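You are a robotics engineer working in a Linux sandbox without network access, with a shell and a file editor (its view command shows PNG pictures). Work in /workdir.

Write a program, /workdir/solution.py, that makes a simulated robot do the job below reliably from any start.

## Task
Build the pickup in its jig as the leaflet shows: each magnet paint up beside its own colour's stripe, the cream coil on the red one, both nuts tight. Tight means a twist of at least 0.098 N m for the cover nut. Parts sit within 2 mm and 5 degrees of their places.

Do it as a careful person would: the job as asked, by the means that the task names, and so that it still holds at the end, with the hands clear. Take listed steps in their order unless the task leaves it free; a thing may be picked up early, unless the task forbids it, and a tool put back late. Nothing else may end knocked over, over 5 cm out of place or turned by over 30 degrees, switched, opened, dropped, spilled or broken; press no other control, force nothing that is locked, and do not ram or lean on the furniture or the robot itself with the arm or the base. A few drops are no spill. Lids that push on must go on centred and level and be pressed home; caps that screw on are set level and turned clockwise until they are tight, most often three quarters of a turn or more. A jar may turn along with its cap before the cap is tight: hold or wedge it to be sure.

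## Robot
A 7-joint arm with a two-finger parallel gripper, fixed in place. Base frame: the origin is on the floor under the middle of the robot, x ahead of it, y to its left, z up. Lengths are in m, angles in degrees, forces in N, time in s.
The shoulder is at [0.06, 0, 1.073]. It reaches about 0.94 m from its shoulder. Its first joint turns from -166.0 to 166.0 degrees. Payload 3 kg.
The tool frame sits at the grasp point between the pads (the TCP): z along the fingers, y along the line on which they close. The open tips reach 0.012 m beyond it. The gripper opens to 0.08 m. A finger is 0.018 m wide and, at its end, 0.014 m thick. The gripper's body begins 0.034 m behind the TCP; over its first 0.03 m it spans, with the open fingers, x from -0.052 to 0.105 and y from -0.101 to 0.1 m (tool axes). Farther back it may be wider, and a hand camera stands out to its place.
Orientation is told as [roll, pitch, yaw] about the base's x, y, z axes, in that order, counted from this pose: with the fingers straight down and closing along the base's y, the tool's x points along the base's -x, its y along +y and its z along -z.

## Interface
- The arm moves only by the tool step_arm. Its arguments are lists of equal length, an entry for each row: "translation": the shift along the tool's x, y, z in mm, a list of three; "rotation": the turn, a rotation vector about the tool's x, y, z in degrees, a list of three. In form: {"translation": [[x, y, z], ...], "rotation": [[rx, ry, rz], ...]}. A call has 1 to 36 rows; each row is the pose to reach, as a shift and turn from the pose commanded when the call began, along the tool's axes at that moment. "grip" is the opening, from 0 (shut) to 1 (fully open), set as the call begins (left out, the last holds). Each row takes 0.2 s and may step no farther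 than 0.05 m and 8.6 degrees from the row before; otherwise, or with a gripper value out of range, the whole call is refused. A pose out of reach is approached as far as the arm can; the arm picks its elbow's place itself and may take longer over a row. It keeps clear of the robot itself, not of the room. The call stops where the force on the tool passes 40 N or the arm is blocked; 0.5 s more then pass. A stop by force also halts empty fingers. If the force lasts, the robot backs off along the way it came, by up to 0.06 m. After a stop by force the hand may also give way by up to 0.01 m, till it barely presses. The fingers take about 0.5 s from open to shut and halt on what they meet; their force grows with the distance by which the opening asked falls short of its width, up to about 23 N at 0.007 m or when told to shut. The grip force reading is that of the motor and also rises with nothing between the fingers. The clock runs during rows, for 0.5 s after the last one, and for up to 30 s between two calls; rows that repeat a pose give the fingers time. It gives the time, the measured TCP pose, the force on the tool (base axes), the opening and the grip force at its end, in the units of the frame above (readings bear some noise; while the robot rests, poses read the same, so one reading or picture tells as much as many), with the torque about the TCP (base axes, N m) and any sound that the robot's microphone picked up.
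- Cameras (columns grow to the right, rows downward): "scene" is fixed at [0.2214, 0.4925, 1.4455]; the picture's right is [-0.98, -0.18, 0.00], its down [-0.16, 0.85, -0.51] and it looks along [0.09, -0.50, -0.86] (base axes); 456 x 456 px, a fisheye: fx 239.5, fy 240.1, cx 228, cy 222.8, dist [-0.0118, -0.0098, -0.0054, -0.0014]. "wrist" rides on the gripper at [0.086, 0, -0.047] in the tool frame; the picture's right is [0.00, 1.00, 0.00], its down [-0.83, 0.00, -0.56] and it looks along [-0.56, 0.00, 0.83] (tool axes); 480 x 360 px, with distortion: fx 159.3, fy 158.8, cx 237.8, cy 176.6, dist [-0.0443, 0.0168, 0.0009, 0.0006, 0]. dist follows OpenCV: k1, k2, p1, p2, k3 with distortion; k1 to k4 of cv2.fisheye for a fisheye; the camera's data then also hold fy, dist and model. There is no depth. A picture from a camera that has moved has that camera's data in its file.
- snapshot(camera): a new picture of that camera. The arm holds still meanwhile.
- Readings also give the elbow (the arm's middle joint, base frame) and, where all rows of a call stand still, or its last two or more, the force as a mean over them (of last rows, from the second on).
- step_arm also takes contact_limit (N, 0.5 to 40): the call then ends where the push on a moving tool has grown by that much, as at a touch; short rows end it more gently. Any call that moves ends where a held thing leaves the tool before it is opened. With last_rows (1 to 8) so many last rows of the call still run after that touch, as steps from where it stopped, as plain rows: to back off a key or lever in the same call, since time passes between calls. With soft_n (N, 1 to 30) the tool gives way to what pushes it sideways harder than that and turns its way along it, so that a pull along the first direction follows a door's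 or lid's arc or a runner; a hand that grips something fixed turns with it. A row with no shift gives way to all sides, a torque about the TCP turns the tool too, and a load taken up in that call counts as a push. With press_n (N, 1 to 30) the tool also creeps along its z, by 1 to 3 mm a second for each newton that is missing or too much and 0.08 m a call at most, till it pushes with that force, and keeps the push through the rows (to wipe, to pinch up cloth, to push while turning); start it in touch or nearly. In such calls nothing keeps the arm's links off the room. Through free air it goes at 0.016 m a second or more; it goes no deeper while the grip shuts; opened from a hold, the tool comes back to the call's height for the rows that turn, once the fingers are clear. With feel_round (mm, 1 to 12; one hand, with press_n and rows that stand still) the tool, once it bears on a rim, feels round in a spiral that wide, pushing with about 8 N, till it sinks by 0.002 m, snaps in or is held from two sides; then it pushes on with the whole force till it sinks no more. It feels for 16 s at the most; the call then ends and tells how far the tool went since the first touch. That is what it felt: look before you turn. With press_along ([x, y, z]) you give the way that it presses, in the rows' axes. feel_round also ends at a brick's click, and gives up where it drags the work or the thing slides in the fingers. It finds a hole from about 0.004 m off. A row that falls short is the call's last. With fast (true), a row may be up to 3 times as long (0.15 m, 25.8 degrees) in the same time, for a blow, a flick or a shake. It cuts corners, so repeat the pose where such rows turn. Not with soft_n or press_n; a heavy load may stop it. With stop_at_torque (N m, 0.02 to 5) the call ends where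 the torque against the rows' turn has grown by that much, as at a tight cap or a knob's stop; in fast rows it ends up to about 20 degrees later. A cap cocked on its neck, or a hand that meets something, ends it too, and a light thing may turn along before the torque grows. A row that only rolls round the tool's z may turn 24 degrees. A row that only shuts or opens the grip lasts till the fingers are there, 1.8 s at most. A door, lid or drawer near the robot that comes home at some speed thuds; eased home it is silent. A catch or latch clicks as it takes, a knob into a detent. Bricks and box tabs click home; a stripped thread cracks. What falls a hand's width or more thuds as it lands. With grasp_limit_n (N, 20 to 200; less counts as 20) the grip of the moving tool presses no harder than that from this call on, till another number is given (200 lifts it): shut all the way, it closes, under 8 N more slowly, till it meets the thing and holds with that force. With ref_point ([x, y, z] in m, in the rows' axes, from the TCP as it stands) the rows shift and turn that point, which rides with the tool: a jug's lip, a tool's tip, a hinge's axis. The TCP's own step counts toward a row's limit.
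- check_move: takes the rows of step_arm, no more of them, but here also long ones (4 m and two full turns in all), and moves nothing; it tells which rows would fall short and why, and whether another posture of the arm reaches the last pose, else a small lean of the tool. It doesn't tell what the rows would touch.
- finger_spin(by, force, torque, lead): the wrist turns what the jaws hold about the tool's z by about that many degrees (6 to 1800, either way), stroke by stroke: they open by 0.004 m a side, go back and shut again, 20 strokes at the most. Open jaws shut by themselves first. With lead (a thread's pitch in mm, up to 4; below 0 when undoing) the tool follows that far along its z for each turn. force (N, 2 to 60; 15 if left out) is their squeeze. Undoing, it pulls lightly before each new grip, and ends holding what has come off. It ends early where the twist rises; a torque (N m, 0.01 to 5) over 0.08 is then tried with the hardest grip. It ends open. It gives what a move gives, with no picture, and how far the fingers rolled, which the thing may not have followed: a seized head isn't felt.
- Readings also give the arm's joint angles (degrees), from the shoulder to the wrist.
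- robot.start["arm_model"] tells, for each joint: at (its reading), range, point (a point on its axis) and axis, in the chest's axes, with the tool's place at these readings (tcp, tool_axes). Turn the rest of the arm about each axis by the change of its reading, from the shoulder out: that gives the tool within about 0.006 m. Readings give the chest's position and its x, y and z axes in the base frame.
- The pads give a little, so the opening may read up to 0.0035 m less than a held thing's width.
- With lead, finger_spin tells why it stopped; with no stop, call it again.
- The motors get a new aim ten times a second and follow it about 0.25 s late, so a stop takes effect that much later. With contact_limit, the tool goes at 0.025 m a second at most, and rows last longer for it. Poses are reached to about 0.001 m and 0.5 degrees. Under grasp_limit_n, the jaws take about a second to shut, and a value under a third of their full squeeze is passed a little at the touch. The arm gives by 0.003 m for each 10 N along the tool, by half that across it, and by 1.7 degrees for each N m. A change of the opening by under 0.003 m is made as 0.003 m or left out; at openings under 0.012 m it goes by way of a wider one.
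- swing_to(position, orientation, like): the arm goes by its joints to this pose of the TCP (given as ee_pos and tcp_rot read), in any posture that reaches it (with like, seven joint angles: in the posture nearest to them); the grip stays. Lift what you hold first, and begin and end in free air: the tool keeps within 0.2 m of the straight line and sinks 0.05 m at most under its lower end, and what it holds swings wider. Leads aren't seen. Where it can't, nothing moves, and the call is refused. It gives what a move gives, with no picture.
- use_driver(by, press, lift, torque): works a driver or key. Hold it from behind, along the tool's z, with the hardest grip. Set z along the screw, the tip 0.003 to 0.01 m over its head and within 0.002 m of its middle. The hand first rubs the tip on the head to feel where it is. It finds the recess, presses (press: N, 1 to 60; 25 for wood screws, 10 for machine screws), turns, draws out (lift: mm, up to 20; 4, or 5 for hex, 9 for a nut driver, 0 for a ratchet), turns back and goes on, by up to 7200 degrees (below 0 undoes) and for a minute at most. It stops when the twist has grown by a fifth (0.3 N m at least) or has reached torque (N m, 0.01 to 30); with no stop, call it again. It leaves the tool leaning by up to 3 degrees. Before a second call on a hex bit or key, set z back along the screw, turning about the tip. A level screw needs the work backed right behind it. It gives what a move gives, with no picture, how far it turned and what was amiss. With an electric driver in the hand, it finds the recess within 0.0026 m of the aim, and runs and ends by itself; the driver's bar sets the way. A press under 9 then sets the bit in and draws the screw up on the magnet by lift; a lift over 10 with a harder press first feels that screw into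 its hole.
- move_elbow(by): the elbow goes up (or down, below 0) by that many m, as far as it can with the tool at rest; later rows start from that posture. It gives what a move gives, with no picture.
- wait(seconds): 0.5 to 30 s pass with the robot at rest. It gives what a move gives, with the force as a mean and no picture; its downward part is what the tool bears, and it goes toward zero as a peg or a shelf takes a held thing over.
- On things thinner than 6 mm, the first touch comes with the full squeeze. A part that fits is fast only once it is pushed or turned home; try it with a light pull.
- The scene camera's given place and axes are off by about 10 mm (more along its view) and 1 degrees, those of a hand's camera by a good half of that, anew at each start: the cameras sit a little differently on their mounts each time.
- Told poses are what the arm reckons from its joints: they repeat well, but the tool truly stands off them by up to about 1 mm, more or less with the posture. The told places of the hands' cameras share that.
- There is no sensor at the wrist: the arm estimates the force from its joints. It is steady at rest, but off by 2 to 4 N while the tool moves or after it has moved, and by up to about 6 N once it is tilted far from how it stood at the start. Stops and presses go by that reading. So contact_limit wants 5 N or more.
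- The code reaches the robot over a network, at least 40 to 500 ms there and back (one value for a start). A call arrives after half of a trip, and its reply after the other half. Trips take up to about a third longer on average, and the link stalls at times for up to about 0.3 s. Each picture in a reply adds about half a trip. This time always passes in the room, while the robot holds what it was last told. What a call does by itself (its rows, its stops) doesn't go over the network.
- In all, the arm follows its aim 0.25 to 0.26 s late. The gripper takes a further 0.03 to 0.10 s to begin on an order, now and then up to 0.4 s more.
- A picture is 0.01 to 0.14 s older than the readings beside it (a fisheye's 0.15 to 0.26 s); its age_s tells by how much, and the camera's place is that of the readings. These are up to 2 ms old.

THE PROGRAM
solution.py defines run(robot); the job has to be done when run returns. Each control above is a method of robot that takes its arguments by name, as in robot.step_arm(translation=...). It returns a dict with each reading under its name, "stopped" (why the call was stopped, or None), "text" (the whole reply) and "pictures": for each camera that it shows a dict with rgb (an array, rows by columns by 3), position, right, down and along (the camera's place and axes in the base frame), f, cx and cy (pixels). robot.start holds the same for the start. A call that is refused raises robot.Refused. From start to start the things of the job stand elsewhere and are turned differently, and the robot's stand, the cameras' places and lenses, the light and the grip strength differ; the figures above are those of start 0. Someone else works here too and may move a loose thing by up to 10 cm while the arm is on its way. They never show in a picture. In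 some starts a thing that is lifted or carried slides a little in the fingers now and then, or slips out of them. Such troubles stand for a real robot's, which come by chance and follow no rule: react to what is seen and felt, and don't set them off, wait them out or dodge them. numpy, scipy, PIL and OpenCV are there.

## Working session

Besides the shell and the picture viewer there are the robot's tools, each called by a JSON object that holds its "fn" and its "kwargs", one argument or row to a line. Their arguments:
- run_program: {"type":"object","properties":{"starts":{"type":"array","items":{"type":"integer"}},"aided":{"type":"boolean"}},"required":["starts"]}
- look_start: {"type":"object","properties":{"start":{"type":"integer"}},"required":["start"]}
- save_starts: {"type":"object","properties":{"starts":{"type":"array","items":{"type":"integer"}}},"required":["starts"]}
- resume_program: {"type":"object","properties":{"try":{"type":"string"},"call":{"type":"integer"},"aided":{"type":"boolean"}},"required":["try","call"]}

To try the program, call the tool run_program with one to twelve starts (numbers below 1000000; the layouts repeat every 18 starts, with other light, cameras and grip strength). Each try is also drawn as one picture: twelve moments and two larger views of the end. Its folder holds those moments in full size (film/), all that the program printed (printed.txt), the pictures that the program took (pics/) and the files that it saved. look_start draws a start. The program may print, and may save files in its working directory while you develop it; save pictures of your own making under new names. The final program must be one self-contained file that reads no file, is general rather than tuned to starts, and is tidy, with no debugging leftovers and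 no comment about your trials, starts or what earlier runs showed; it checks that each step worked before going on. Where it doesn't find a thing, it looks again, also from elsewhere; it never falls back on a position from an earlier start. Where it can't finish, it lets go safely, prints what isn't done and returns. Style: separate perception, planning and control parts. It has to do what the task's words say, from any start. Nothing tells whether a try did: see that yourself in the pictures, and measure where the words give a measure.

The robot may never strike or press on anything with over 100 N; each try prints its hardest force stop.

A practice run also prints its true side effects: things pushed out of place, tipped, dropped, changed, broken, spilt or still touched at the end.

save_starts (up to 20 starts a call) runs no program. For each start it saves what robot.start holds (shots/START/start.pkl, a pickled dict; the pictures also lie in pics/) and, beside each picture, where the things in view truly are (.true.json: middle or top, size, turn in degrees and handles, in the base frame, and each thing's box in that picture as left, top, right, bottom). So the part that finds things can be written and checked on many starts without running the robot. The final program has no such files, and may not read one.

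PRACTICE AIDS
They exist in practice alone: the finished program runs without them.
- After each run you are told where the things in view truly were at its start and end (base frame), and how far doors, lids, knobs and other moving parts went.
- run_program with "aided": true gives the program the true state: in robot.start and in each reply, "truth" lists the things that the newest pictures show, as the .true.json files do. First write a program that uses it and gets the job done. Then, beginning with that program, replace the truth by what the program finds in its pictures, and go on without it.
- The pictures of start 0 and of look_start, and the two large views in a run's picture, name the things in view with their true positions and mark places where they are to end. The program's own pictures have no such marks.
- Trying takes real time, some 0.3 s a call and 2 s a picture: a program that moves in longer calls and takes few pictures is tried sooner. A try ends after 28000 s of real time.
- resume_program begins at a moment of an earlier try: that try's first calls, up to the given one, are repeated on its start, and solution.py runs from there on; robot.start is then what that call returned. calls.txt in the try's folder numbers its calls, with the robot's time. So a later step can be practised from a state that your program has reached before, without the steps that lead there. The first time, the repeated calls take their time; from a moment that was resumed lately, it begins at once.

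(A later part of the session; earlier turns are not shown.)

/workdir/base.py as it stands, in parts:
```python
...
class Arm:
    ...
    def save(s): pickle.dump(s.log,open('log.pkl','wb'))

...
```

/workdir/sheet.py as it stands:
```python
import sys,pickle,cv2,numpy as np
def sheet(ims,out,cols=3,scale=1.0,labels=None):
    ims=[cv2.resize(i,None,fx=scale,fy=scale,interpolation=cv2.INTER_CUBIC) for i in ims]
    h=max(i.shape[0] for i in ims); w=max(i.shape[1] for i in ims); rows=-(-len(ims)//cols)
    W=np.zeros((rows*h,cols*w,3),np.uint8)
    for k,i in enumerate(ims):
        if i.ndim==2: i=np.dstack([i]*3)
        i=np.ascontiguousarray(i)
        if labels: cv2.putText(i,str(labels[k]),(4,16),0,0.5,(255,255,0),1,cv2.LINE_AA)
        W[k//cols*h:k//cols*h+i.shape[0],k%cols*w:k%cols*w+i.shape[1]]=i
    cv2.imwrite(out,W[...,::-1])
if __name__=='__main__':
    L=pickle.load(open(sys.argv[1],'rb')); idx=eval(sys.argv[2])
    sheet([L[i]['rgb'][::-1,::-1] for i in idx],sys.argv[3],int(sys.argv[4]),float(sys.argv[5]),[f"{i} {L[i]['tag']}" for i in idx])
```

View /workdir/v/a.png

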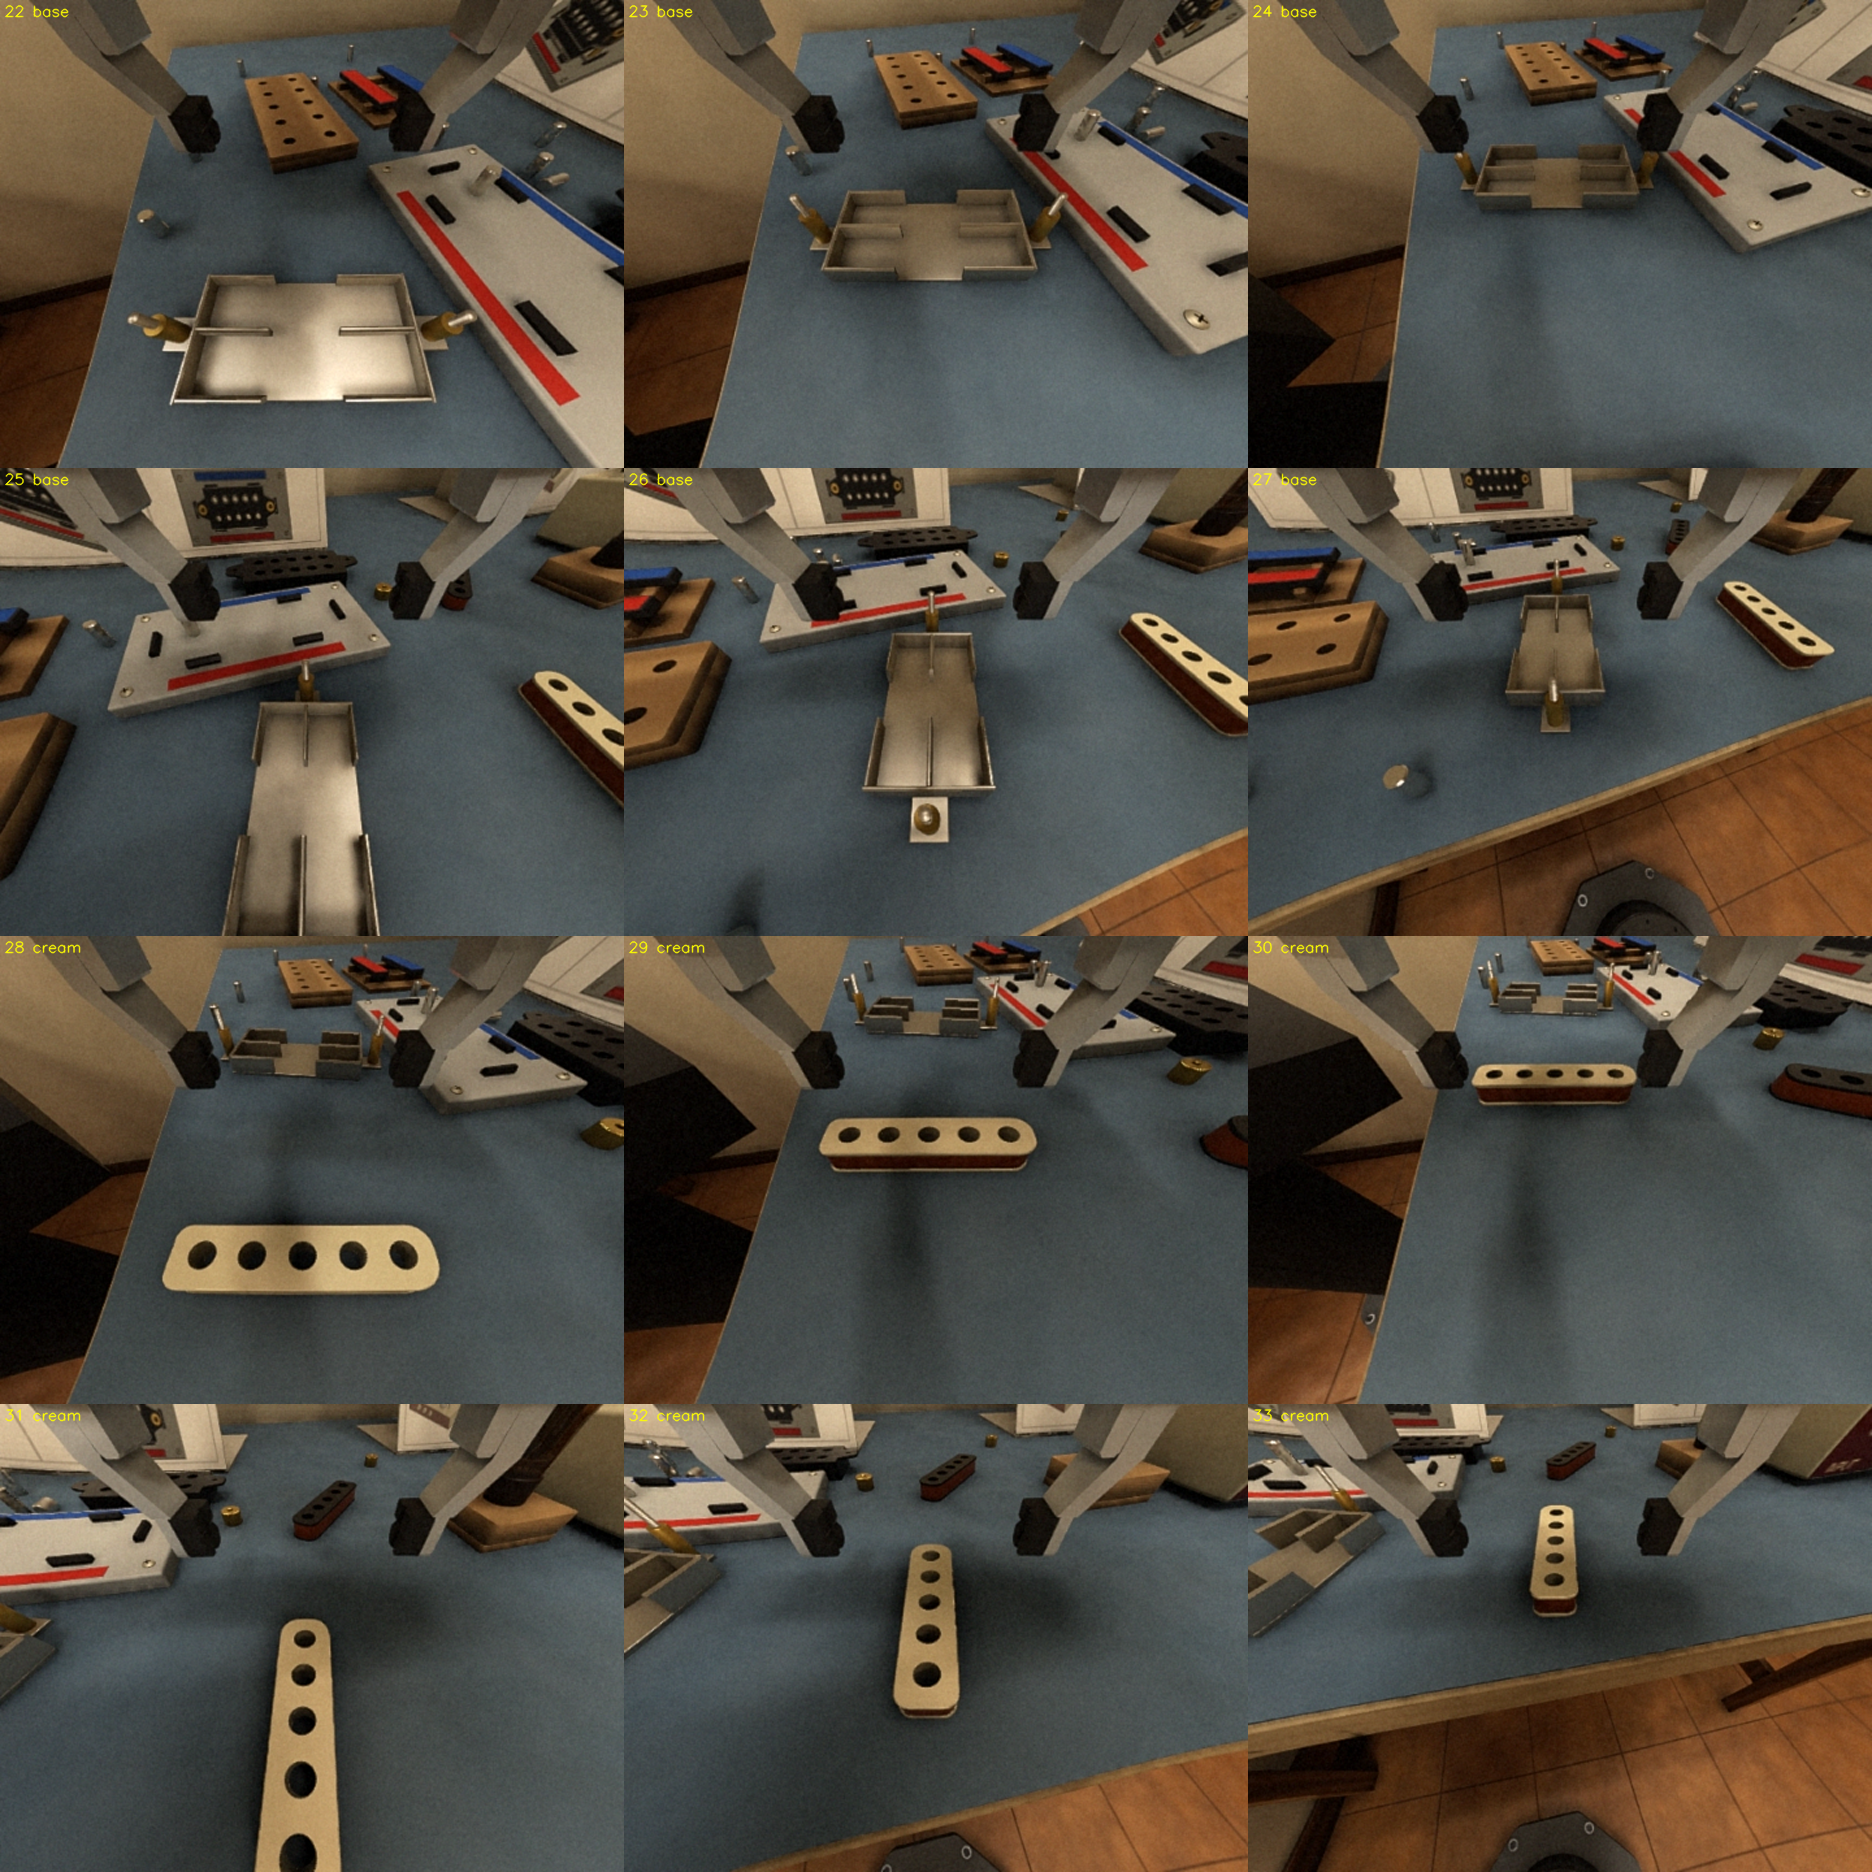

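View /workdir/v/b.png

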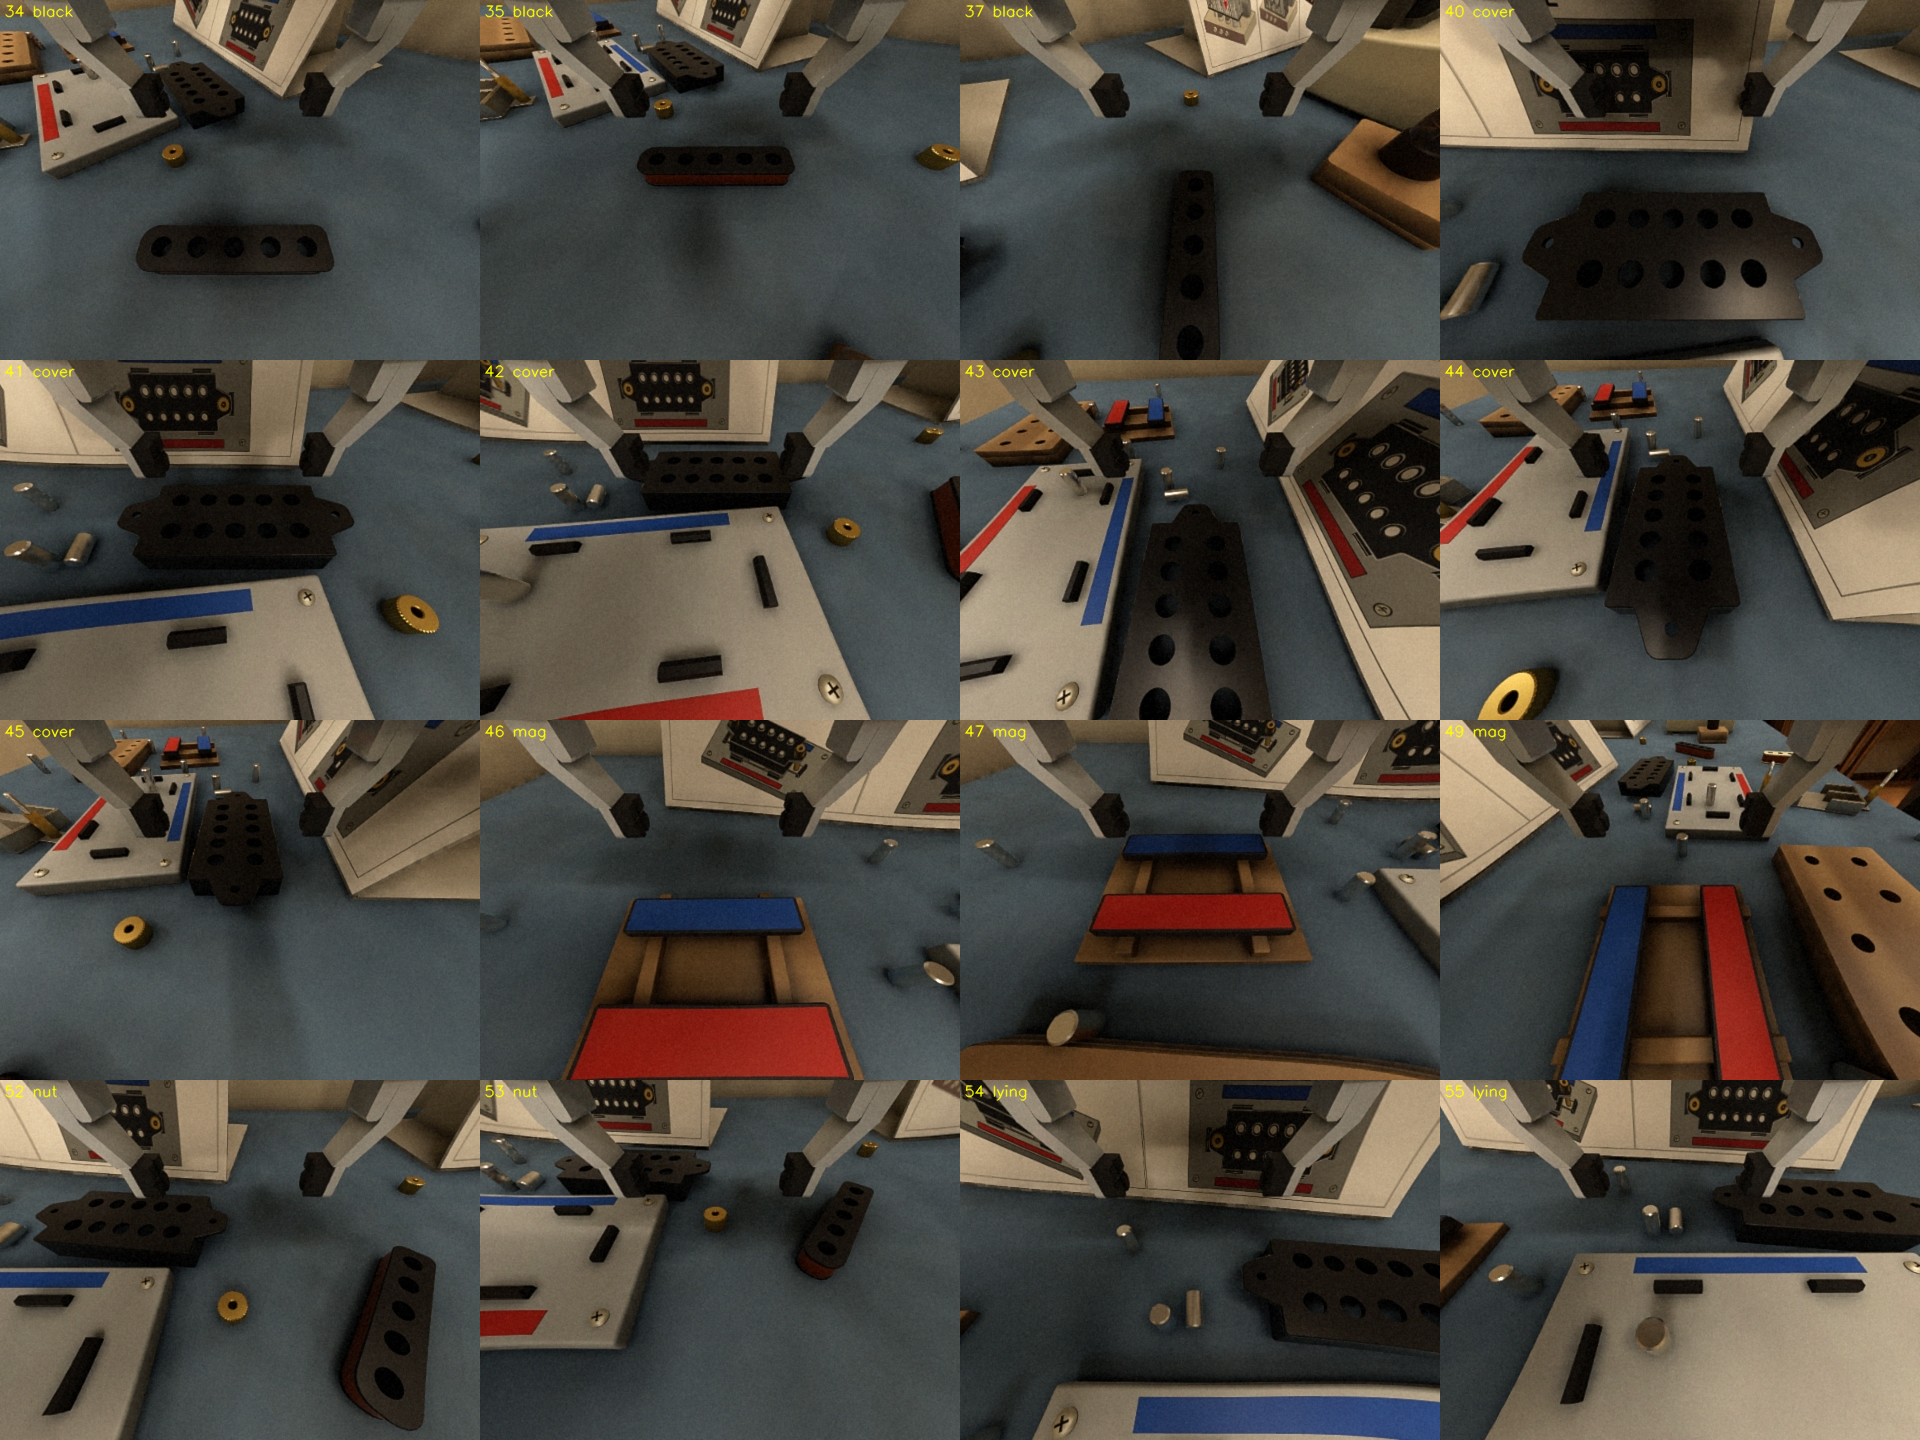

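```bash
cd /workdir; cat > geo.py <<'E'
import numpy as np, cv2, pickle
from scipy.spatial.transform import Rotation as Rot
from scipy.optimize import least_squares
from sheet import sheet
R0=np.diag([-1.,1,-1])
def rot_of(rpy): return Rot.from_euler('xyz',rpy,degrees=True).as_matrix()@R0
def Rz(d):
    c,s=np.cos(np.radians(d)),np.sin(np.radians(d)); return np.array([[c,-s,0],[s,c,0],[0,0,1.]])
class V:
    def __init__(s,p,cal=np.zeros(7)):
        s.p=p; s.rgb=p['rgb']; A=np.array([p['right'],p['down'],p['along']],float).T
        u,_,vt=np.linalg.svd(A); s.A0=u@vt; s.o0=np.array(p['position'],float); s.set(cal)
        s.img=s.rgb.astype(np.float32)
    def set(s,cal):
        s.o=s.o0+s.A0@cal[:3]; s.A=s.A0@Rot.from_rotvec(cal[3:6]).as_matrix(); s.k=1+(cal[6] if len(cal)>6 else 0)
        s.dc=cal[7:9] if len(cal)>8 else (0,0)
    def proj(s,P):
        q=(np.asarray(P)-s.o)@s.A; z=np.maximum(q[...,2],1e-4); x=q[...,0]/z; y=q[...,1]/z; k1,k2,p1,p2,k3=s.p['dist']
        r2=x*x+y*y; d=1+k1*r2+k2*r2*r2
        return np.stack([s.k*s.p['f']*(x*d+2*p1*x*y+p2*(r2+2*x*x))+s.p['cx']+s.dc[0],s.k*s.p['fy']*(y*d+p1*(r2+2*y*y)+2*p2*x*y)+s.p['cy']+s.dc[1]],-1)
    def ray(s,uv):
        K=np.array([[s.k*s.p['f'],0,s.p['cx']+s.dc[0]],[0,s.k*s.p['fy'],s.p['cy']+s.dc[1]],[0,0,1]])
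        n=cv2.undistortPointsIter(np.asarray(uv,float).reshape(-1,1,2),K,np.array(s.p['dist'],float),None,None,(3,30,1e-9)).reshape(-1,2)
        return np.c_[n,np.ones(len(n))]@s.A.T
    def onz(s,uv,z):
        d=s.ray(uv); return s.o+d*((z-s.o[2])/d[:,2:])
    def samp(s,uv,interp=cv2.INTER_CUBIC):
        uv=uv.astype(np.float32); return cv2.remap(s.img,uv[...,0],uv[...,1],interp)
    def plane(s,c,ex,ey,w,h,res):
        x=np.arange(-w,w+res/2,res); y=np.arange(h,-h-res/2,-res); X,Y=np.meshgrid(x,y)
        P=np.asarray(c)+X[...,None]*ex+Y[...,None]*ey
        return np.clip(s.samp(s.proj(P)),0,255).astype(np.uint8)
    def top(s,c,yaw,w,h,res):
        R=Rz(yaw); return s.plane(c,R[:,0],R[:,1],w,h,res)
def grid(im,res,step=0.01):
    im=im.copy(); h,w=im.shape[:2]; o=im.copy()
    for k in range(-30,31):
        x=int(round((w-1)/2+k*step/res)); y=int(round((h-1)/2+k*step/res)); c=(0,255,0) if k else (255,0,255)
        cv2.line(o,(x,0),(x,h),c,1); cv2.line(o,(0,y),(w,y),c,1)
    return cv2.addWeighted(im,0.75,o,0.25,0)
E
python3 -c "
from geo import *
L=pickle.load(open('runs/004_start1/log.pkl','rb'))
ims=[grid(V(L[i]).top([0.338,0.48,0.752],-48,0.11,0.07,0.00025),0.00025) for i in (5,6,1,11)]
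sheet(ims,'v/a.png',2)
"
```

```text
(no output)
```

View /workdir/v/a.png

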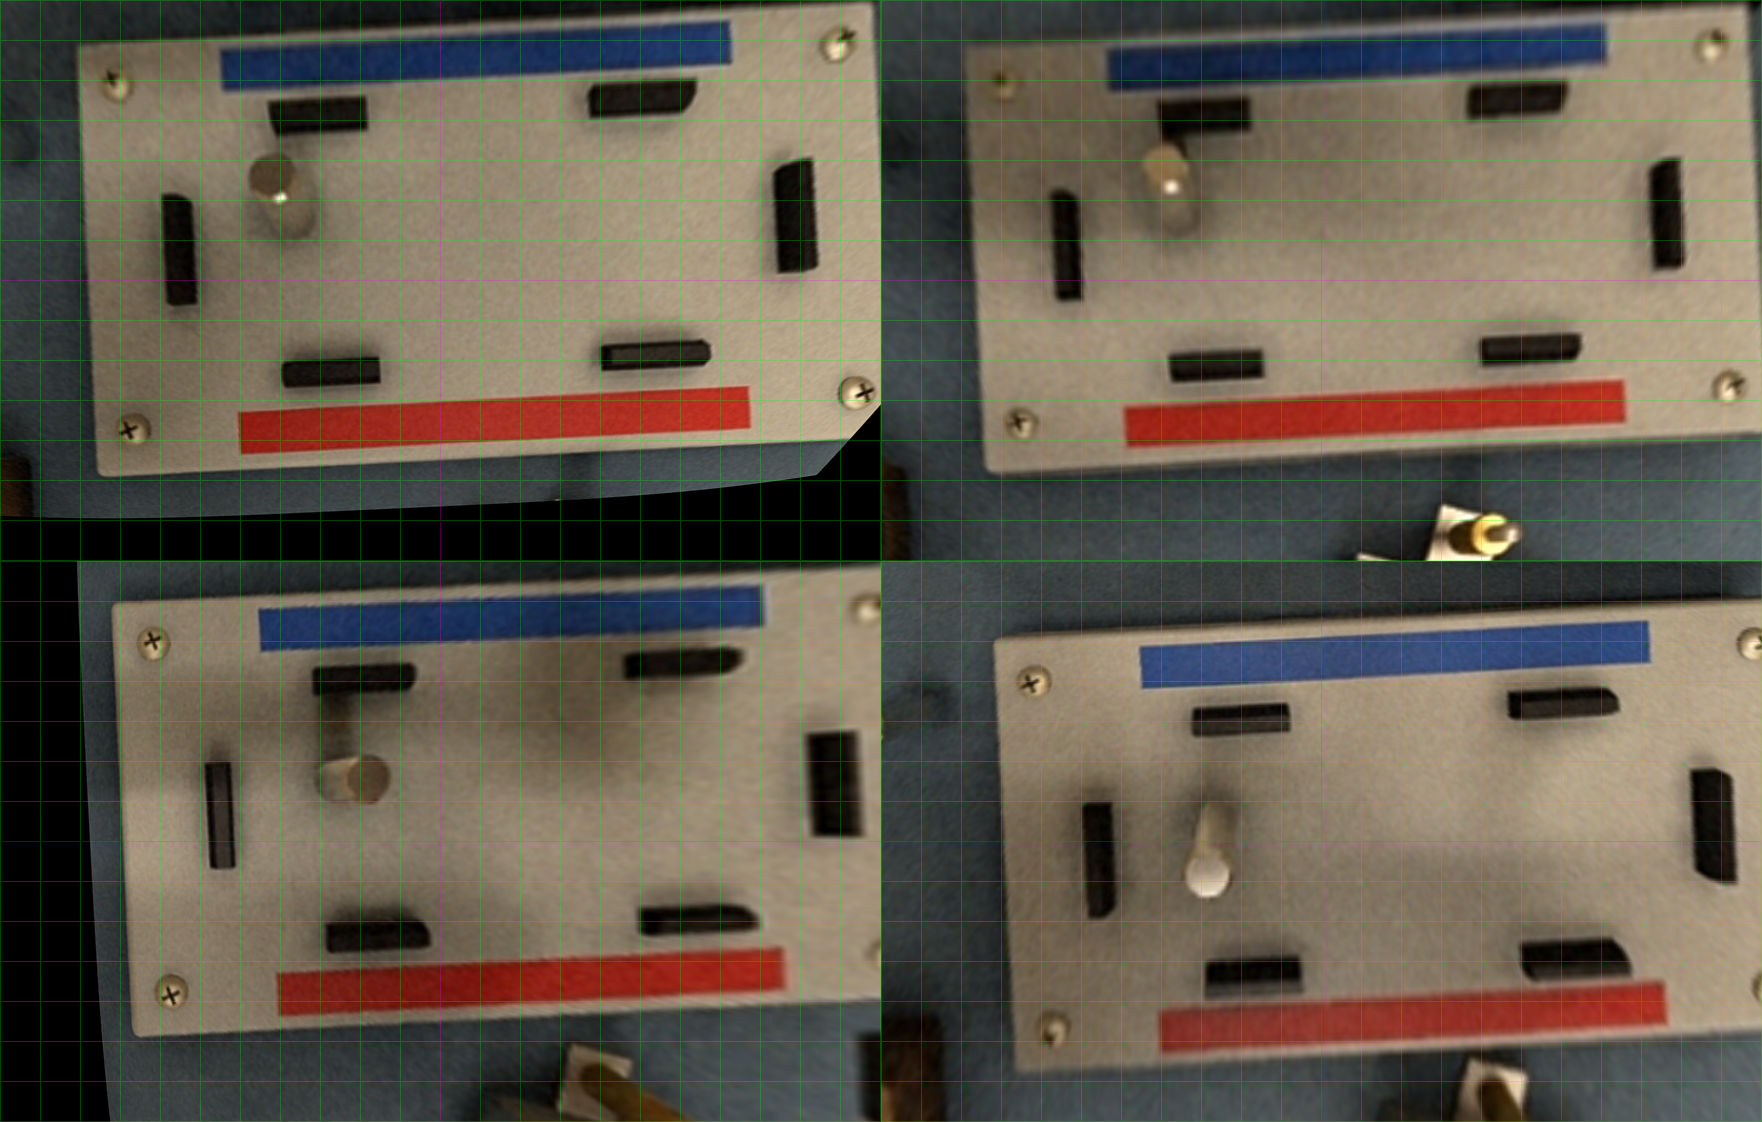

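```bash
cd /workdir; cat >> geo.py <<'E'
def seg(a,b,step=0.003,inset=0.001):
    a,b=np.array(a,float),np.array(b,float); L=np.linalg.norm(b-a); t=(b-a)/L
    n=max(2,int(round((L-2*inset)/step))+1); s=np.linspace(inset,L-inset,n)
    return a+s[:,None]*t, np.tile(t,(n,1))
def rect(cx,cy,L,W,z,step=0.003,inset=0.0015,counts=None):
    c=[(cx-L/2,cy-W/2,z),(cx+L/2,cy-W/2,z),(cx+L/2,cy+W/2,z),(cx-L/2,cy+W/2,z)]
    out=[]
    for i in range(4):
        a,b=np.array(c[i]),np.array(c[(i+1)%4]); l=np.linalg.norm(b-a); t=(b-a)/l; n=counts[i%2]
        out.append((a+np.linspace(inset,l-inset,n)[:,None]*t,np.tile(t,(n,1))))
    return np.vstack([o[0] for o in out]),np.vstack([o[1] for o in out])
def circ(cx,cy,r,z,n=24):
    a=np.arange(n)*2*np.pi/n
    return np.c_[cx+r*np.cos(a),cy+r*np.sin(a),np.full(n,z)],np.c_[-np.sin(a),np.cos(a),0*a]
def cat(*l): return np.vstack([x[0] for x in l]),np.vstack([x[1] for x in l])
def normals(v,P,T):
    uv=v.proj(P); t=v.proj(P+T*1e-4)-uv; t/=np.linalg.norm(t,axis=1,keepdims=True)+1e-12
    return uv,np.c_[-t[:,1],t[:,0]],t
def find_edges(v,P,T,reach,gam=1.0):
    uv,n,t=normals(v,P,T); s=np.arange(-reach-1.5,reach+1.51,0.25)
    pr=sum(v.samp(uv[:,None]+s[None,:,None]*n[:,None]+k*t[:,None]) for k in (-1,0,1))/3
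    if gam!=1: pr=255*(np.clip(pr,0,255)/255)**gam
    pr=cv2.GaussianBlur(pr,(0,1),sigmaX=2.0)
    g=np.linalg.norm(pr[:,2:]-pr[:,:-2],axis=2)*2; s=s[1:-1]
    w=g*np.exp(-0.5*(s/(reach*1.2))**2); w[:,np.abs(s)>reach]=0
    i=np.argmax(w,1); r=np.arange(len(i))
    for _ in range(3):
        i=np.clip(i,2,len(s)-3); i=i+(g[r,i+1]>g[r,i])*1-(g[r,i-1]>g[r,i])*1
    i=np.clip(i,2,len(s)-3)
    a,b,c=g[r,i-1],g[r,i],g[r,i+1]; off=s[i]+0.25*np.clip(0.5*(a-c)/np.minimum(a-2*b+c,-1e-6),-1,1)
    ok=(uv[:,0]>6)&(uv[:,0]<473)&(uv[:,1]>6)&(uv[:,1]<353)&(np.abs(off)<reach)&(((P-v.o)@v.A)[:,2]>0.02)
    ok&=~((uv[:,1]>225)&(np.abs(uv[:,0]-240)>45))
    return uv+off[:,None]*n,n,b*ok
def draw(v,P,scale=3,meas=None,crop=True):
    im=cv2.resize(v.rgb,None,fx=scale,fy=scale,interpolation=cv2.INTER_CUBIC); uv=(v.proj(P)+0.5)*scale-0.5
    for u in uv:
        if np.all(np.abs(u)<5000): cv2.circle(im,(int(u[0]*16),int(u[1]*16)),14,(0,255,0),-1,cv2.LINE_AA,4)
    if crop:
        lo=np.clip(uv.min(0)-30,0,None).astype(int); hi=(uv.max(0)+30).astype(int); im=im[lo[1]:hi[1],lo[0]:hi[0]]
    return im[::-1,::-1]
E
cat > cal1.py <<'E'
from geo import *
L=pickle.load(open('runs/004_start1/log.pkl','rb'))
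Vs=[V(p) for p in L if p['tag']=='jig']
def model(g): return cat(rect(0,-g[2],g[0],g[1],0,counts=(30,4)),rect(0,g[2],g[0],g[1],0,counts=(30,4)))
def world(x):
    P,T=model(x[13:16]); R=Rz(x[12]); return P@R.T+x[9:12],T@R.T
x=np.r_[0,0,0,0,0,0,0,0,0,0.351,0.480,0.752,-45,0.12,0.01,0.043,0]
# init from red blob centroid
obs=[]
for v in Vs:
    im=v.img; red=(im[...,0]>1.9*im[...,1])&(im[...,0]>70); blue=(im[...,2]>1.8*im[...,0])&(im[...,2]>50)
    o=[]
    for m,sy in ((red,-1),(blue,1)):
        n,lab,st,ce=cv2.connectedComponentsWithStats(m.astype(np.uint8))
        u=v.proj(x[9:12]+Rz(-45)@[0,sy*0.043,0]); k=min((k for k in range(1,n) if st[k,4]>60),key=lambda k:np.linalg.norm(ce[k]-u))
        pts=np.argwhere(lab==k)[:,::-1]; W=v.onz(pts,0.752); rc=cv2.minAreaRect((W[:,:2]*1000).astype(np.float32))
        if max(rc[1])>115 and max(rc[1])<135: o.append((sy,v.proj(np.r_[np.array(rc[0])/1000,0.752])))
    obs.append(o)
def f0(y):
    r=[]
    for v,o in zip(Vs,obs):
        v.set(np.r_[y[:6]])
        for sy,u in o: r+=list(v.proj(np.r_[y[6:8],0.752]+Rz(-45)@[0,sy*0.043,0])-u)
    return np.r_[r,y[3:6]*50]
y=least_squares(f0,np.r_[np.zeros(6),x[9:11]],loss='soft_l1').x; print(y); x[:6]=y[:6]; x[9:11]=y[6:]
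def solve(x,free,perview=False):
    for reach in (4,3,2,1.5):
        P,T=world(x); M=[]
        for v in Vs: v.set(x[:9]); M.append(find_edges(v,P,T,reach))
        def res(y,split=False):
            z=x.copy(); z[free]=y; P,T=world(z); r=[]
            for v,(m,n,s) in zip(Vs,M):
                v.set(z[:9]); r.append((((v.proj(P)-m)*n).sum(1)+z[16])[s>8])
            return r if split else np.concatenate(r)
        o=least_squares(res,x[free],loss='soft_l1',f_scale=0.3,x_scale='jac'); x=x.copy(); x[free]=o.x
    print(np.round(x[:3]*1000,2),np.round(np.degrees(x[3:6]),2),np.round(x[6:9],4),np.round(x[9:12]*1000,2),round(x[12],2),np.round(x[13:16]*1000,2),round(x[16],2))
    print(' ',[round(float(np.median(np.abs(r))),2) for r in res(o.x,True)])
    return x
x1=solve(x,[0,1,2,3,4,5,9,10,11,12,13,14,15,16])
x2=solve(x1,[0,1,2,3,4,5,6,9,10,11,12,13,14,15,16])
x3=solve(x2,list(range(17)))
np.save('x1.npy',x1); np.save('x3.npy',x3)
for x in (x1,x3):
  print('per view shift')
  for v in Vs:
    v.set(x[:9]); P,T=world(x); m,n,s=find_edges(v,P,T,2)
    o=least_squares(lambda d:(((v.proj((P-x[9:12])@Rz(d[3]).T+x[9:12]+d[:3]/1000)-m)*n).sum(1)+x[16])[s>8],np.zeros(4),loss='soft_l1',f_scale=0.3)
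    p=v.p; R=rot_of(p['tcp_rot'])
    print(np.round(o.x,2),round(float(np.median(np.abs(o.fun))),3),p['tcp_rot'],np.round(R.T@(p['position']-p['ee_pos'])*1000,1))
E
python3 cal1.py
```

```text
[-0.00491881 -0.00515191  0.00362703 -0.00268608  0.00595201  0.00195353
  0.35238563  0.47382624]
[-4.93 -5.48  3.41] [-0.24  0.31  0.3 ] [0. 0. 0.] [352.2  473.75 752.03] -45.17 [120.25  10.04  43.07] -0.02
  [0.09, 0.12, 0.1, 0.13, 0.09, 0.12, 0.08, 0.08, 0.2, 0.12, 0.09, 0.14, 0.25, 0.19, 0.21, 0.08, 0.22]
[-4.93 -5.45  3.35] [-0.24  0.31  0.3 ] [0.0007 0.     0.    ] [352.2  473.77 752.1 ] -45.17 [120.19  10.04  43.04] -0.03
  [0.09, 0.12, 0.1, 0.13, 0.09, 0.12, 0.08, 0.09, 0.2, 0.11, 0.09, 0.13, 0.25, 0.2, 0.21, 0.08, 0.23]
[-4.99 -5.64  3.92] [0.03 0.06 0.34] [-0.0036 -0.8012 -0.7946] [352.22 473.63 751.73] -45.26 [120.66  10.09  43.18] -0.04
  [0.13, 0.12, 0.08, 0.13, 0.08, 0.11, 0.07, 0.06, 0.2, 0.09, 0.09, 0.11, 0.21, 0.2, 0.2, 0.09, 0.13]
per view shift
[ 0.06  0.07 -0.2   0.15] 0.117 [0.2, -0.2, 45.1] [ 85.    1.4 -47.2]
[-0.12 -0.02 -0.05 -0.07] 0.062 [-0.1, 0.1, -45.0] [ 86.6   0.6 -47.1]
[ 0.02 -0.2   0.03 -0.06] 0.073 [0.0, 0.1, -44.9] [ 86.8   1.  -46.9]
[-0.1   0.19  0.06 -0.03] 0.066 [-0.2, 0.2, -0.1] [ 85.9   1.6 -47.1]
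[ 0.06 -0.12  0.04 -0.01] 0.099 [-0.2, 0.1, -0.2] [ 85.7   1.4 -47. ]
[-0.19  0.21 -0.1   0.03] 0.106 [-0.2, -0.2, 44.9] [ 84.8   1.2 -47. ]
[ 0.    0.01 -0.03 -0.  ] 0.084 [-0.2, -0.2, 44.8] [ 84.7   1.1 -47.2]
[-0.01 -0.06  0.05  0.02] 0.063 [0.3, -0.1, 90.0] [ 84.7  -0.2 -47.1]
[0.09 0.18 0.1  0.  ] 0.072 [-0.1, 0.1, 90.0] [ 84.1  -0.1 -47.2]
[ 0.23 -0.23  0.11 -0.05] 0.093 [0.1, -0.1, 135.1] [ 84.8  -0.9 -47. ]
[-0.11  0.06  0.03 -0.02] 0.073 [0.2, -0.1, 135.1] [ 84.7  -0.7 -47.3]
[ 0.28 -0.13  0.28  0.01] 0.089 [0.1, 0.2, -135.2] [ 86.8  -1.  -47.4]
[0.48 0.04 0.56 0.2 ] 0.142 [0.1, 0.1, -135.2] [ 86.6  -0.5 -47.2]
[ 0.02 -0.3  -0.08 -0.1 ] 0.043 [-0.3, 19.9, 44.9] [ 85.    0.8 -47.2]
[-0.33  0.14 -0.05 -0.15] 0.056 [0.0, -20.1, 45.2] [ 85.1   1.  -46.8]
[-0.08  0.02  0.09 -0.01] 0.071 [-20.1, 0.0, 45.0] [ 84.8   0.9 -47.6]
[ 0.28  0.   -0.07  0.01] 0.075 [19.8, 0.1, 45.1] [ 84.8   0.7 -47. ]
per view shift
[-0.1   0.06 -0.02  0.14] 0.121 [0.2, -0.2, 45.1] [ 85.    1.4 -47.2]
[-0.09 -0.01 -0.12 -0.01] 0.066 [-0.1, 0.1, -45.0] [ 86.6   0.6 -47.1]
[ 0.11 -0.14  0.02  0.01] 0.083 [0.0, 0.1, -44.9] [ 86.8   1.  -46.9]
[-0.11  0.2   0.12  0.  ] 0.052 [-0.2, 0.2, -0.1] [ 85.9   1.6 -47.1]
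[ 0.06 -0.05  0.12  0.02] 0.085 [-0.2, 0.1, -0.2] [ 85.7   1.4 -47. ]
[-0.16  0.14 -0.02 -0.03] 0.092 [-0.2, -0.2, 44.9] [ 84.8   1.2 -47. ]
[-0.01  0.03 -0.   -0.01] 0.067 [-0.2, -0.2, 44.8] [ 84.7   1.1 -47.2]
[ 0.08 -0.08  0.02  0.01] 0.055 [0.3, -0.1, 90.0] [ 84.7  -0.2 -47.1]
[0.08 0.19 0.12 0.02] 0.058 [-0.1, 0.1, 90.0] [ 84.1  -0.1 -47.2]
[ 0.18 -0.15  0.    0.02] 0.081 [0.1, -0.1, 135.1] [ 84.8  -0.9 -47. ]
[-0.18  0.09 -0.01  0.02] 0.071 [0.2, -0.1, 135.1] [ 84.7  -0.7 -47.3]
[ 0.17 -0.14  0.11 -0.01] 0.085 [0.1, 0.2, -135.2] [ 86.8  -1.  -47.4]
[ 0.4  -0.07  0.37  0.19] 0.145 [0.1, 0.1, -135.2] [ 86.6  -0.5 -47.2]
[ 0.09 -0.27 -0.2  -0.05] 0.064 [-0.3, 19.9, 44.9] [ 85.    0.8 -47.2]
[-0.4   0.21 -0.02 -0.18] 0.051 [0.0, -20.1, 45.2] [ 85.1   1.  -46.8]
[-0.05 -0.02  0.08 -0.07] 0.078 [-20.1, 0.0, 45.0] [ 84.8   0.9 -47.6]
[ 0.15 -0.09  0.15  0.03] 0.075 [19.8, 0.1, 45.1] [ 84.8   0.7 -47. ]
```

```bash
cd /workdir; cat > t1.py <<'E'
from geo import *
for f in ('runs/004_start1/log.pkl','runs/003_start0/log.pkl'):
  L=pickle.load(open(f,'rb'))
  a=np.radians(34.2); M=np.array([[0,1,0],[-np.cos(a),0,-np.sin(a)],[-np.sin(a),0,np.cos(a)]]).T
  for p in L[::3]+L[17:22]:
    v=V(p); R=rot_of(p['tcp_rot']); Rc=v.A0@M.T
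    print(p['ee_pos'],p['tcp_rot'],'e',np.round((v.o0-p['ee_pos']-Rc@[0.086,0,-0.047])*1000,1),'drot',np.round(Rot.from_matrix(R.T@Rc).as_rotvec(degrees=True),2),np.round(Rot.from_matrix(Rc@R0).as_euler('xyz',degrees=True),2))
E
python3 t1.py
```

```text
[0.3408, 0.4999, 0.8992] [0.2, -0.2, 45.1] e [-0.1  1.5  0.3] drot [ 0.01 -0.04  0.13] [ 0.19 -0.24 44.97]
[0.3795, 0.5002, 0.8097] [-0.2, 0.2, -0.1] e [0.2 1.5 0.2] drot [-0.07 -0.06  0.12] [-0.13  0.14 -0.22]
[0.3396, 0.5001, 0.8597] [-0.2, -0.2, 44.8] e [0.2 1.7 0.2] drot [-0.07 -0.02  0.07] [-0.13 -0.22 44.73]
[0.3118, 0.5279, 0.8101] [0.1, -0.1, 135.1] e [-0.2  1.6  0. ] drot [-0.    0.    0.07] [ 1.0000e-01 -1.0000e-01  1.3503e+02]
[0.3398, 0.5005, 0.8599] [0.1, 0.1, -135.2] e [0.1 0.9 0.2] drot [0.02 0.04 0.04] [ 8.0000e-02  1.4000e-01 -1.3524e+02]
[0.3605, 0.5209, 0.8504] [-20.1, 0.0, 45.0] e [0.1 1.6 0.3] drot [-0.11 -0.04  0.06] [-19.99  -0.06  44.96]
[0.2974, 0.4576, 0.8102] [0.2, -0.1, 45.2] e [0.  1.3 0.2] drot [-0.06 -0.02  0.  ] [ 0.26 -0.12 45.2 ]
[0.2974, 0.4576, 0.8102] [0.2, -0.1, 45.2] e [0.  1.3 0.2] drot [-0.06 -0.02  0.  ] [ 0.26 -0.12 45.2 ]
[0.2751, 0.3493, 0.8001] [-0.3, 0.0, 117.1] e [0.1 1.4 0. ] drot [-0.04 -0.01  0.05] [-2.6000e-01 -1.0000e-02  1.1705e+02]
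[0.2349, 0.3622, 0.7993] [0.0, 0.1, 27.1] e [0.5 1.6 0.3] drot [-0.01 -0.04 -0.04] [1.000e-02 6.000e-02 2.714e+01]
[0.3769, 0.22, 0.7795] [0.0, 0.0, 124.0] e [-0.3  1.6  0.4] drot [ 0.07 -0.04  0.08] [-7.0000e-02 -4.0000e-02  1.2392e+02]
[0.3347, 0.2283, 0.7793] [0.0, 0.0, 33.9] e [0.5 1.4 0.1] drot [-0.02 -0.01  0.03] [ 2.000e-02 -1.000e-02  3.387e+01]
[0.5261, 0.3061, 0.785] [-0.1, 0.0, 97.0] e [0.  1.6 0.2] drot [ 0.02 -0.01  0.07] [-1.200e-01 -1.000e-02  9.693e+01]
[0.4929, 0.3326, 0.7849] [0.2, 0.0, 7.3] e [0.5 1.1 0.1] drot [0.03 0.04 0.08] [0.17 0.04 7.22]
[0.4342, 0.4791, 0.7847] [-0.1, -0.2, 39.0] e [0.3 1.3 0.3] drot [-0.04  0.05  0.08] [-0.06 -0.15 38.92]
[0.4768, 0.4743, 0.7847] [0.2, 0.1, 128.7] e [-0.3  1.8  0.2] drot [-0.03  0.01 -0.01] [2.3000e-01 1.1000e-01 1.2871e+02]
[0.1995, 0.6299, 0.785] [-0.1, 0.1, 47.9] e [0.7 1.5 0.1] drot [-0.07 -0.04 -0.01] [-3.000e-02  6.000e-02  4.791e+01]
[0.1978, 0.6722, 0.7847] [-0.2, 0.0, -42.1] e [-0.   1.   0.1] drot [-0.03  0.09  0.07] [ -0.17   0.09 -42.17]
[0.4264, 0.6038, 0.7897] [-0.1, 0.1, 45.0] e [0.3 1.5 0.3] drot [-0.05 -0.04 -0.02] [-0.05  0.06 45.02]
[0.1479, 0.3869, 0.7799] [-0.1, 0.1, 45.0] e [0.4 1.5 0.3] drot [-0.05 -0.06 -0.  ] [-5.0e-02  4.0e-02  4.5e+01]
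[0.2971, 0.4576, 0.8107] [0.2, -0.1, 45.3] e [0.2 1.3 0.2] drot [-0.05 -0.02  0.1 ] [ 0.25 -0.12 45.2 ]
[0.2974, 0.4576, 0.8102] [0.2, -0.1, 45.2] e [0.  1.3 0.2] drot [-0.06 -0.02  0.  ] [ 0.26 -0.12 45.2 ]
[0.2974, 0.4576, 0.8102] [0.2, -0.1, 45.2] e [0.  1.3 0.2] drot [-0.06 -0.02  0.  ] [ 0.26 -0.12 45.2 ]
[0.2974, 0.4576, 0.8101] [0.2, -0.1, 45.2] e [0.  1.3 0.3] drot [-0.06 -0.02  0.  ] [ 0.26 -0.12 45.2 ]
[0.2974, 0.4576, 0.8102] [0.2, -0.1, 45.2] e [0.  1.3 0.2] drot [-0.06 -0.02  0.  ] [ 0.26 -0.12 45.2 ]
[0.3007, 0.4, 0.9996] [-0.2, 0.0, 42.0] e [0.9 0.8 0.1] drot [-0.02 -0.08 -0.02] [-0.18 -0.08 42.02]
[0.6083, 0.6311, 1.0138] [0.0, -19.9, 42.0] e [1.4 0.8 0.3] drot [-0.11 -0.09 -0.1 ] [  0.07 -19.99  42.1 ]
[0.5675, 0.5949, 0.9238] [-0.1, -19.9, 42.0] e [1.4 0.8 0.3] drot [-0.22 -0.09 -0.08] [  0.09 -19.99  42.08]
[0.4357, 0.4568, 0.8039] [0.0, -0.1, 42.1] e [ 0.8  0.4 -0. ] drot [-0.05 -0.09 -0.08] [ 0.05 -0.19 42.18]
[0.2881, 0.6164, 0.8483] [-0.1, 0.0, 42.1] e [1.7 0.5 0.4] drot [-0.16 -0.16 -0.07] [ 0.06 -0.16 42.17]
[0.217, 0.5439, 0.8031] [0.0, 0.0, 42.1] e [1.3 0.  0.1] drot [-0.04 -0.16 -0.07] [ 4.000e-02 -1.600e-01  4.217e+01]
[0.5615, 0.3509, 0.8483] [0.0, 0.1, 42.1] e [0.9 0.5 0.1] drot [-0.03 -0.27 -0.07] [ 3.000e-02 -1.700e-01  4.217e+01]
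[0.6994, 0.3569, 0.8038] [0.0, -0.1, 42.1] e [ 1.1  0.6 -0.4] drot [-0.04 -0.06 -0.06] [ 4.000e-02 -1.600e-01  4.216e+01]
[0.449, 0.2298, 0.803] [0.0, 0.0, 42.1] e [1.6 0.7 0.5] drot [-0.01 -0.21 -0.08] [ 1.000e-02 -2.100e-01  4.218e+01]
[0.5615, 0.3509, 0.8483] [0.0, 0.1, 42.1] e [0.9 0.5 0.1] drot [-0.03 -0.27 -0.07] [ 3.000e-02 -1.700e-01  4.217e+01]
[0.5713, 0.3604, 0.8038] [0.0, -0.1, 42.1] e [ 1.4  1.1 -0.4] drot [-0.04 -0.05 -0.09] [ 4.000e-02 -1.500e-01  4.219e+01]
[0.6894, 0.3463, 0.8489] [0.1, 0.0, 42.1] e [1.1 0.7 0.2] drot [ 0.06 -0.17 -0.07] [ 4.000e-02 -1.700e-01  4.217e+01]
[0.6994, 0.3569, 0.8038] [0.0, -0.1, 42.1] e [ 1.1  0.6 -0.4] drot [-0.04 -0.06 -0.06] [ 4.000e-02 -1.600e-01  4.216e+01]
```

```bash
cd /workdir; cat > t2.py <<'E'
from geo import *
L=pickle.load(open('runs/004_start1/log.pkl','rb')); x=np.load('x1.npy')
Vs=[V(p,x[:6]) for p in L]
r=0.0002
ims=[grid(Vs[i].top([0.262,0.376,z],27,0.075,0.035,r),r) for i,z in ((22,0.7415),(22,0.754),(23,0.7415),(23,0.754),(26,0.7415),(26,0.754))]
R=Rz(27)
ims+=[grid(Vs[i].plane(np.array([0.262,0.376,0.76])+R[:,1]*o,R[:,0],np.array([0,0,1]),0.075,0.035,r),r) for i,o in ((24,0),(23,0),(24,-0.0265),(29,0))]
sheet(ims,'v/a.png',2)
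E
python3 t2.py
```

```text
(no output)
```

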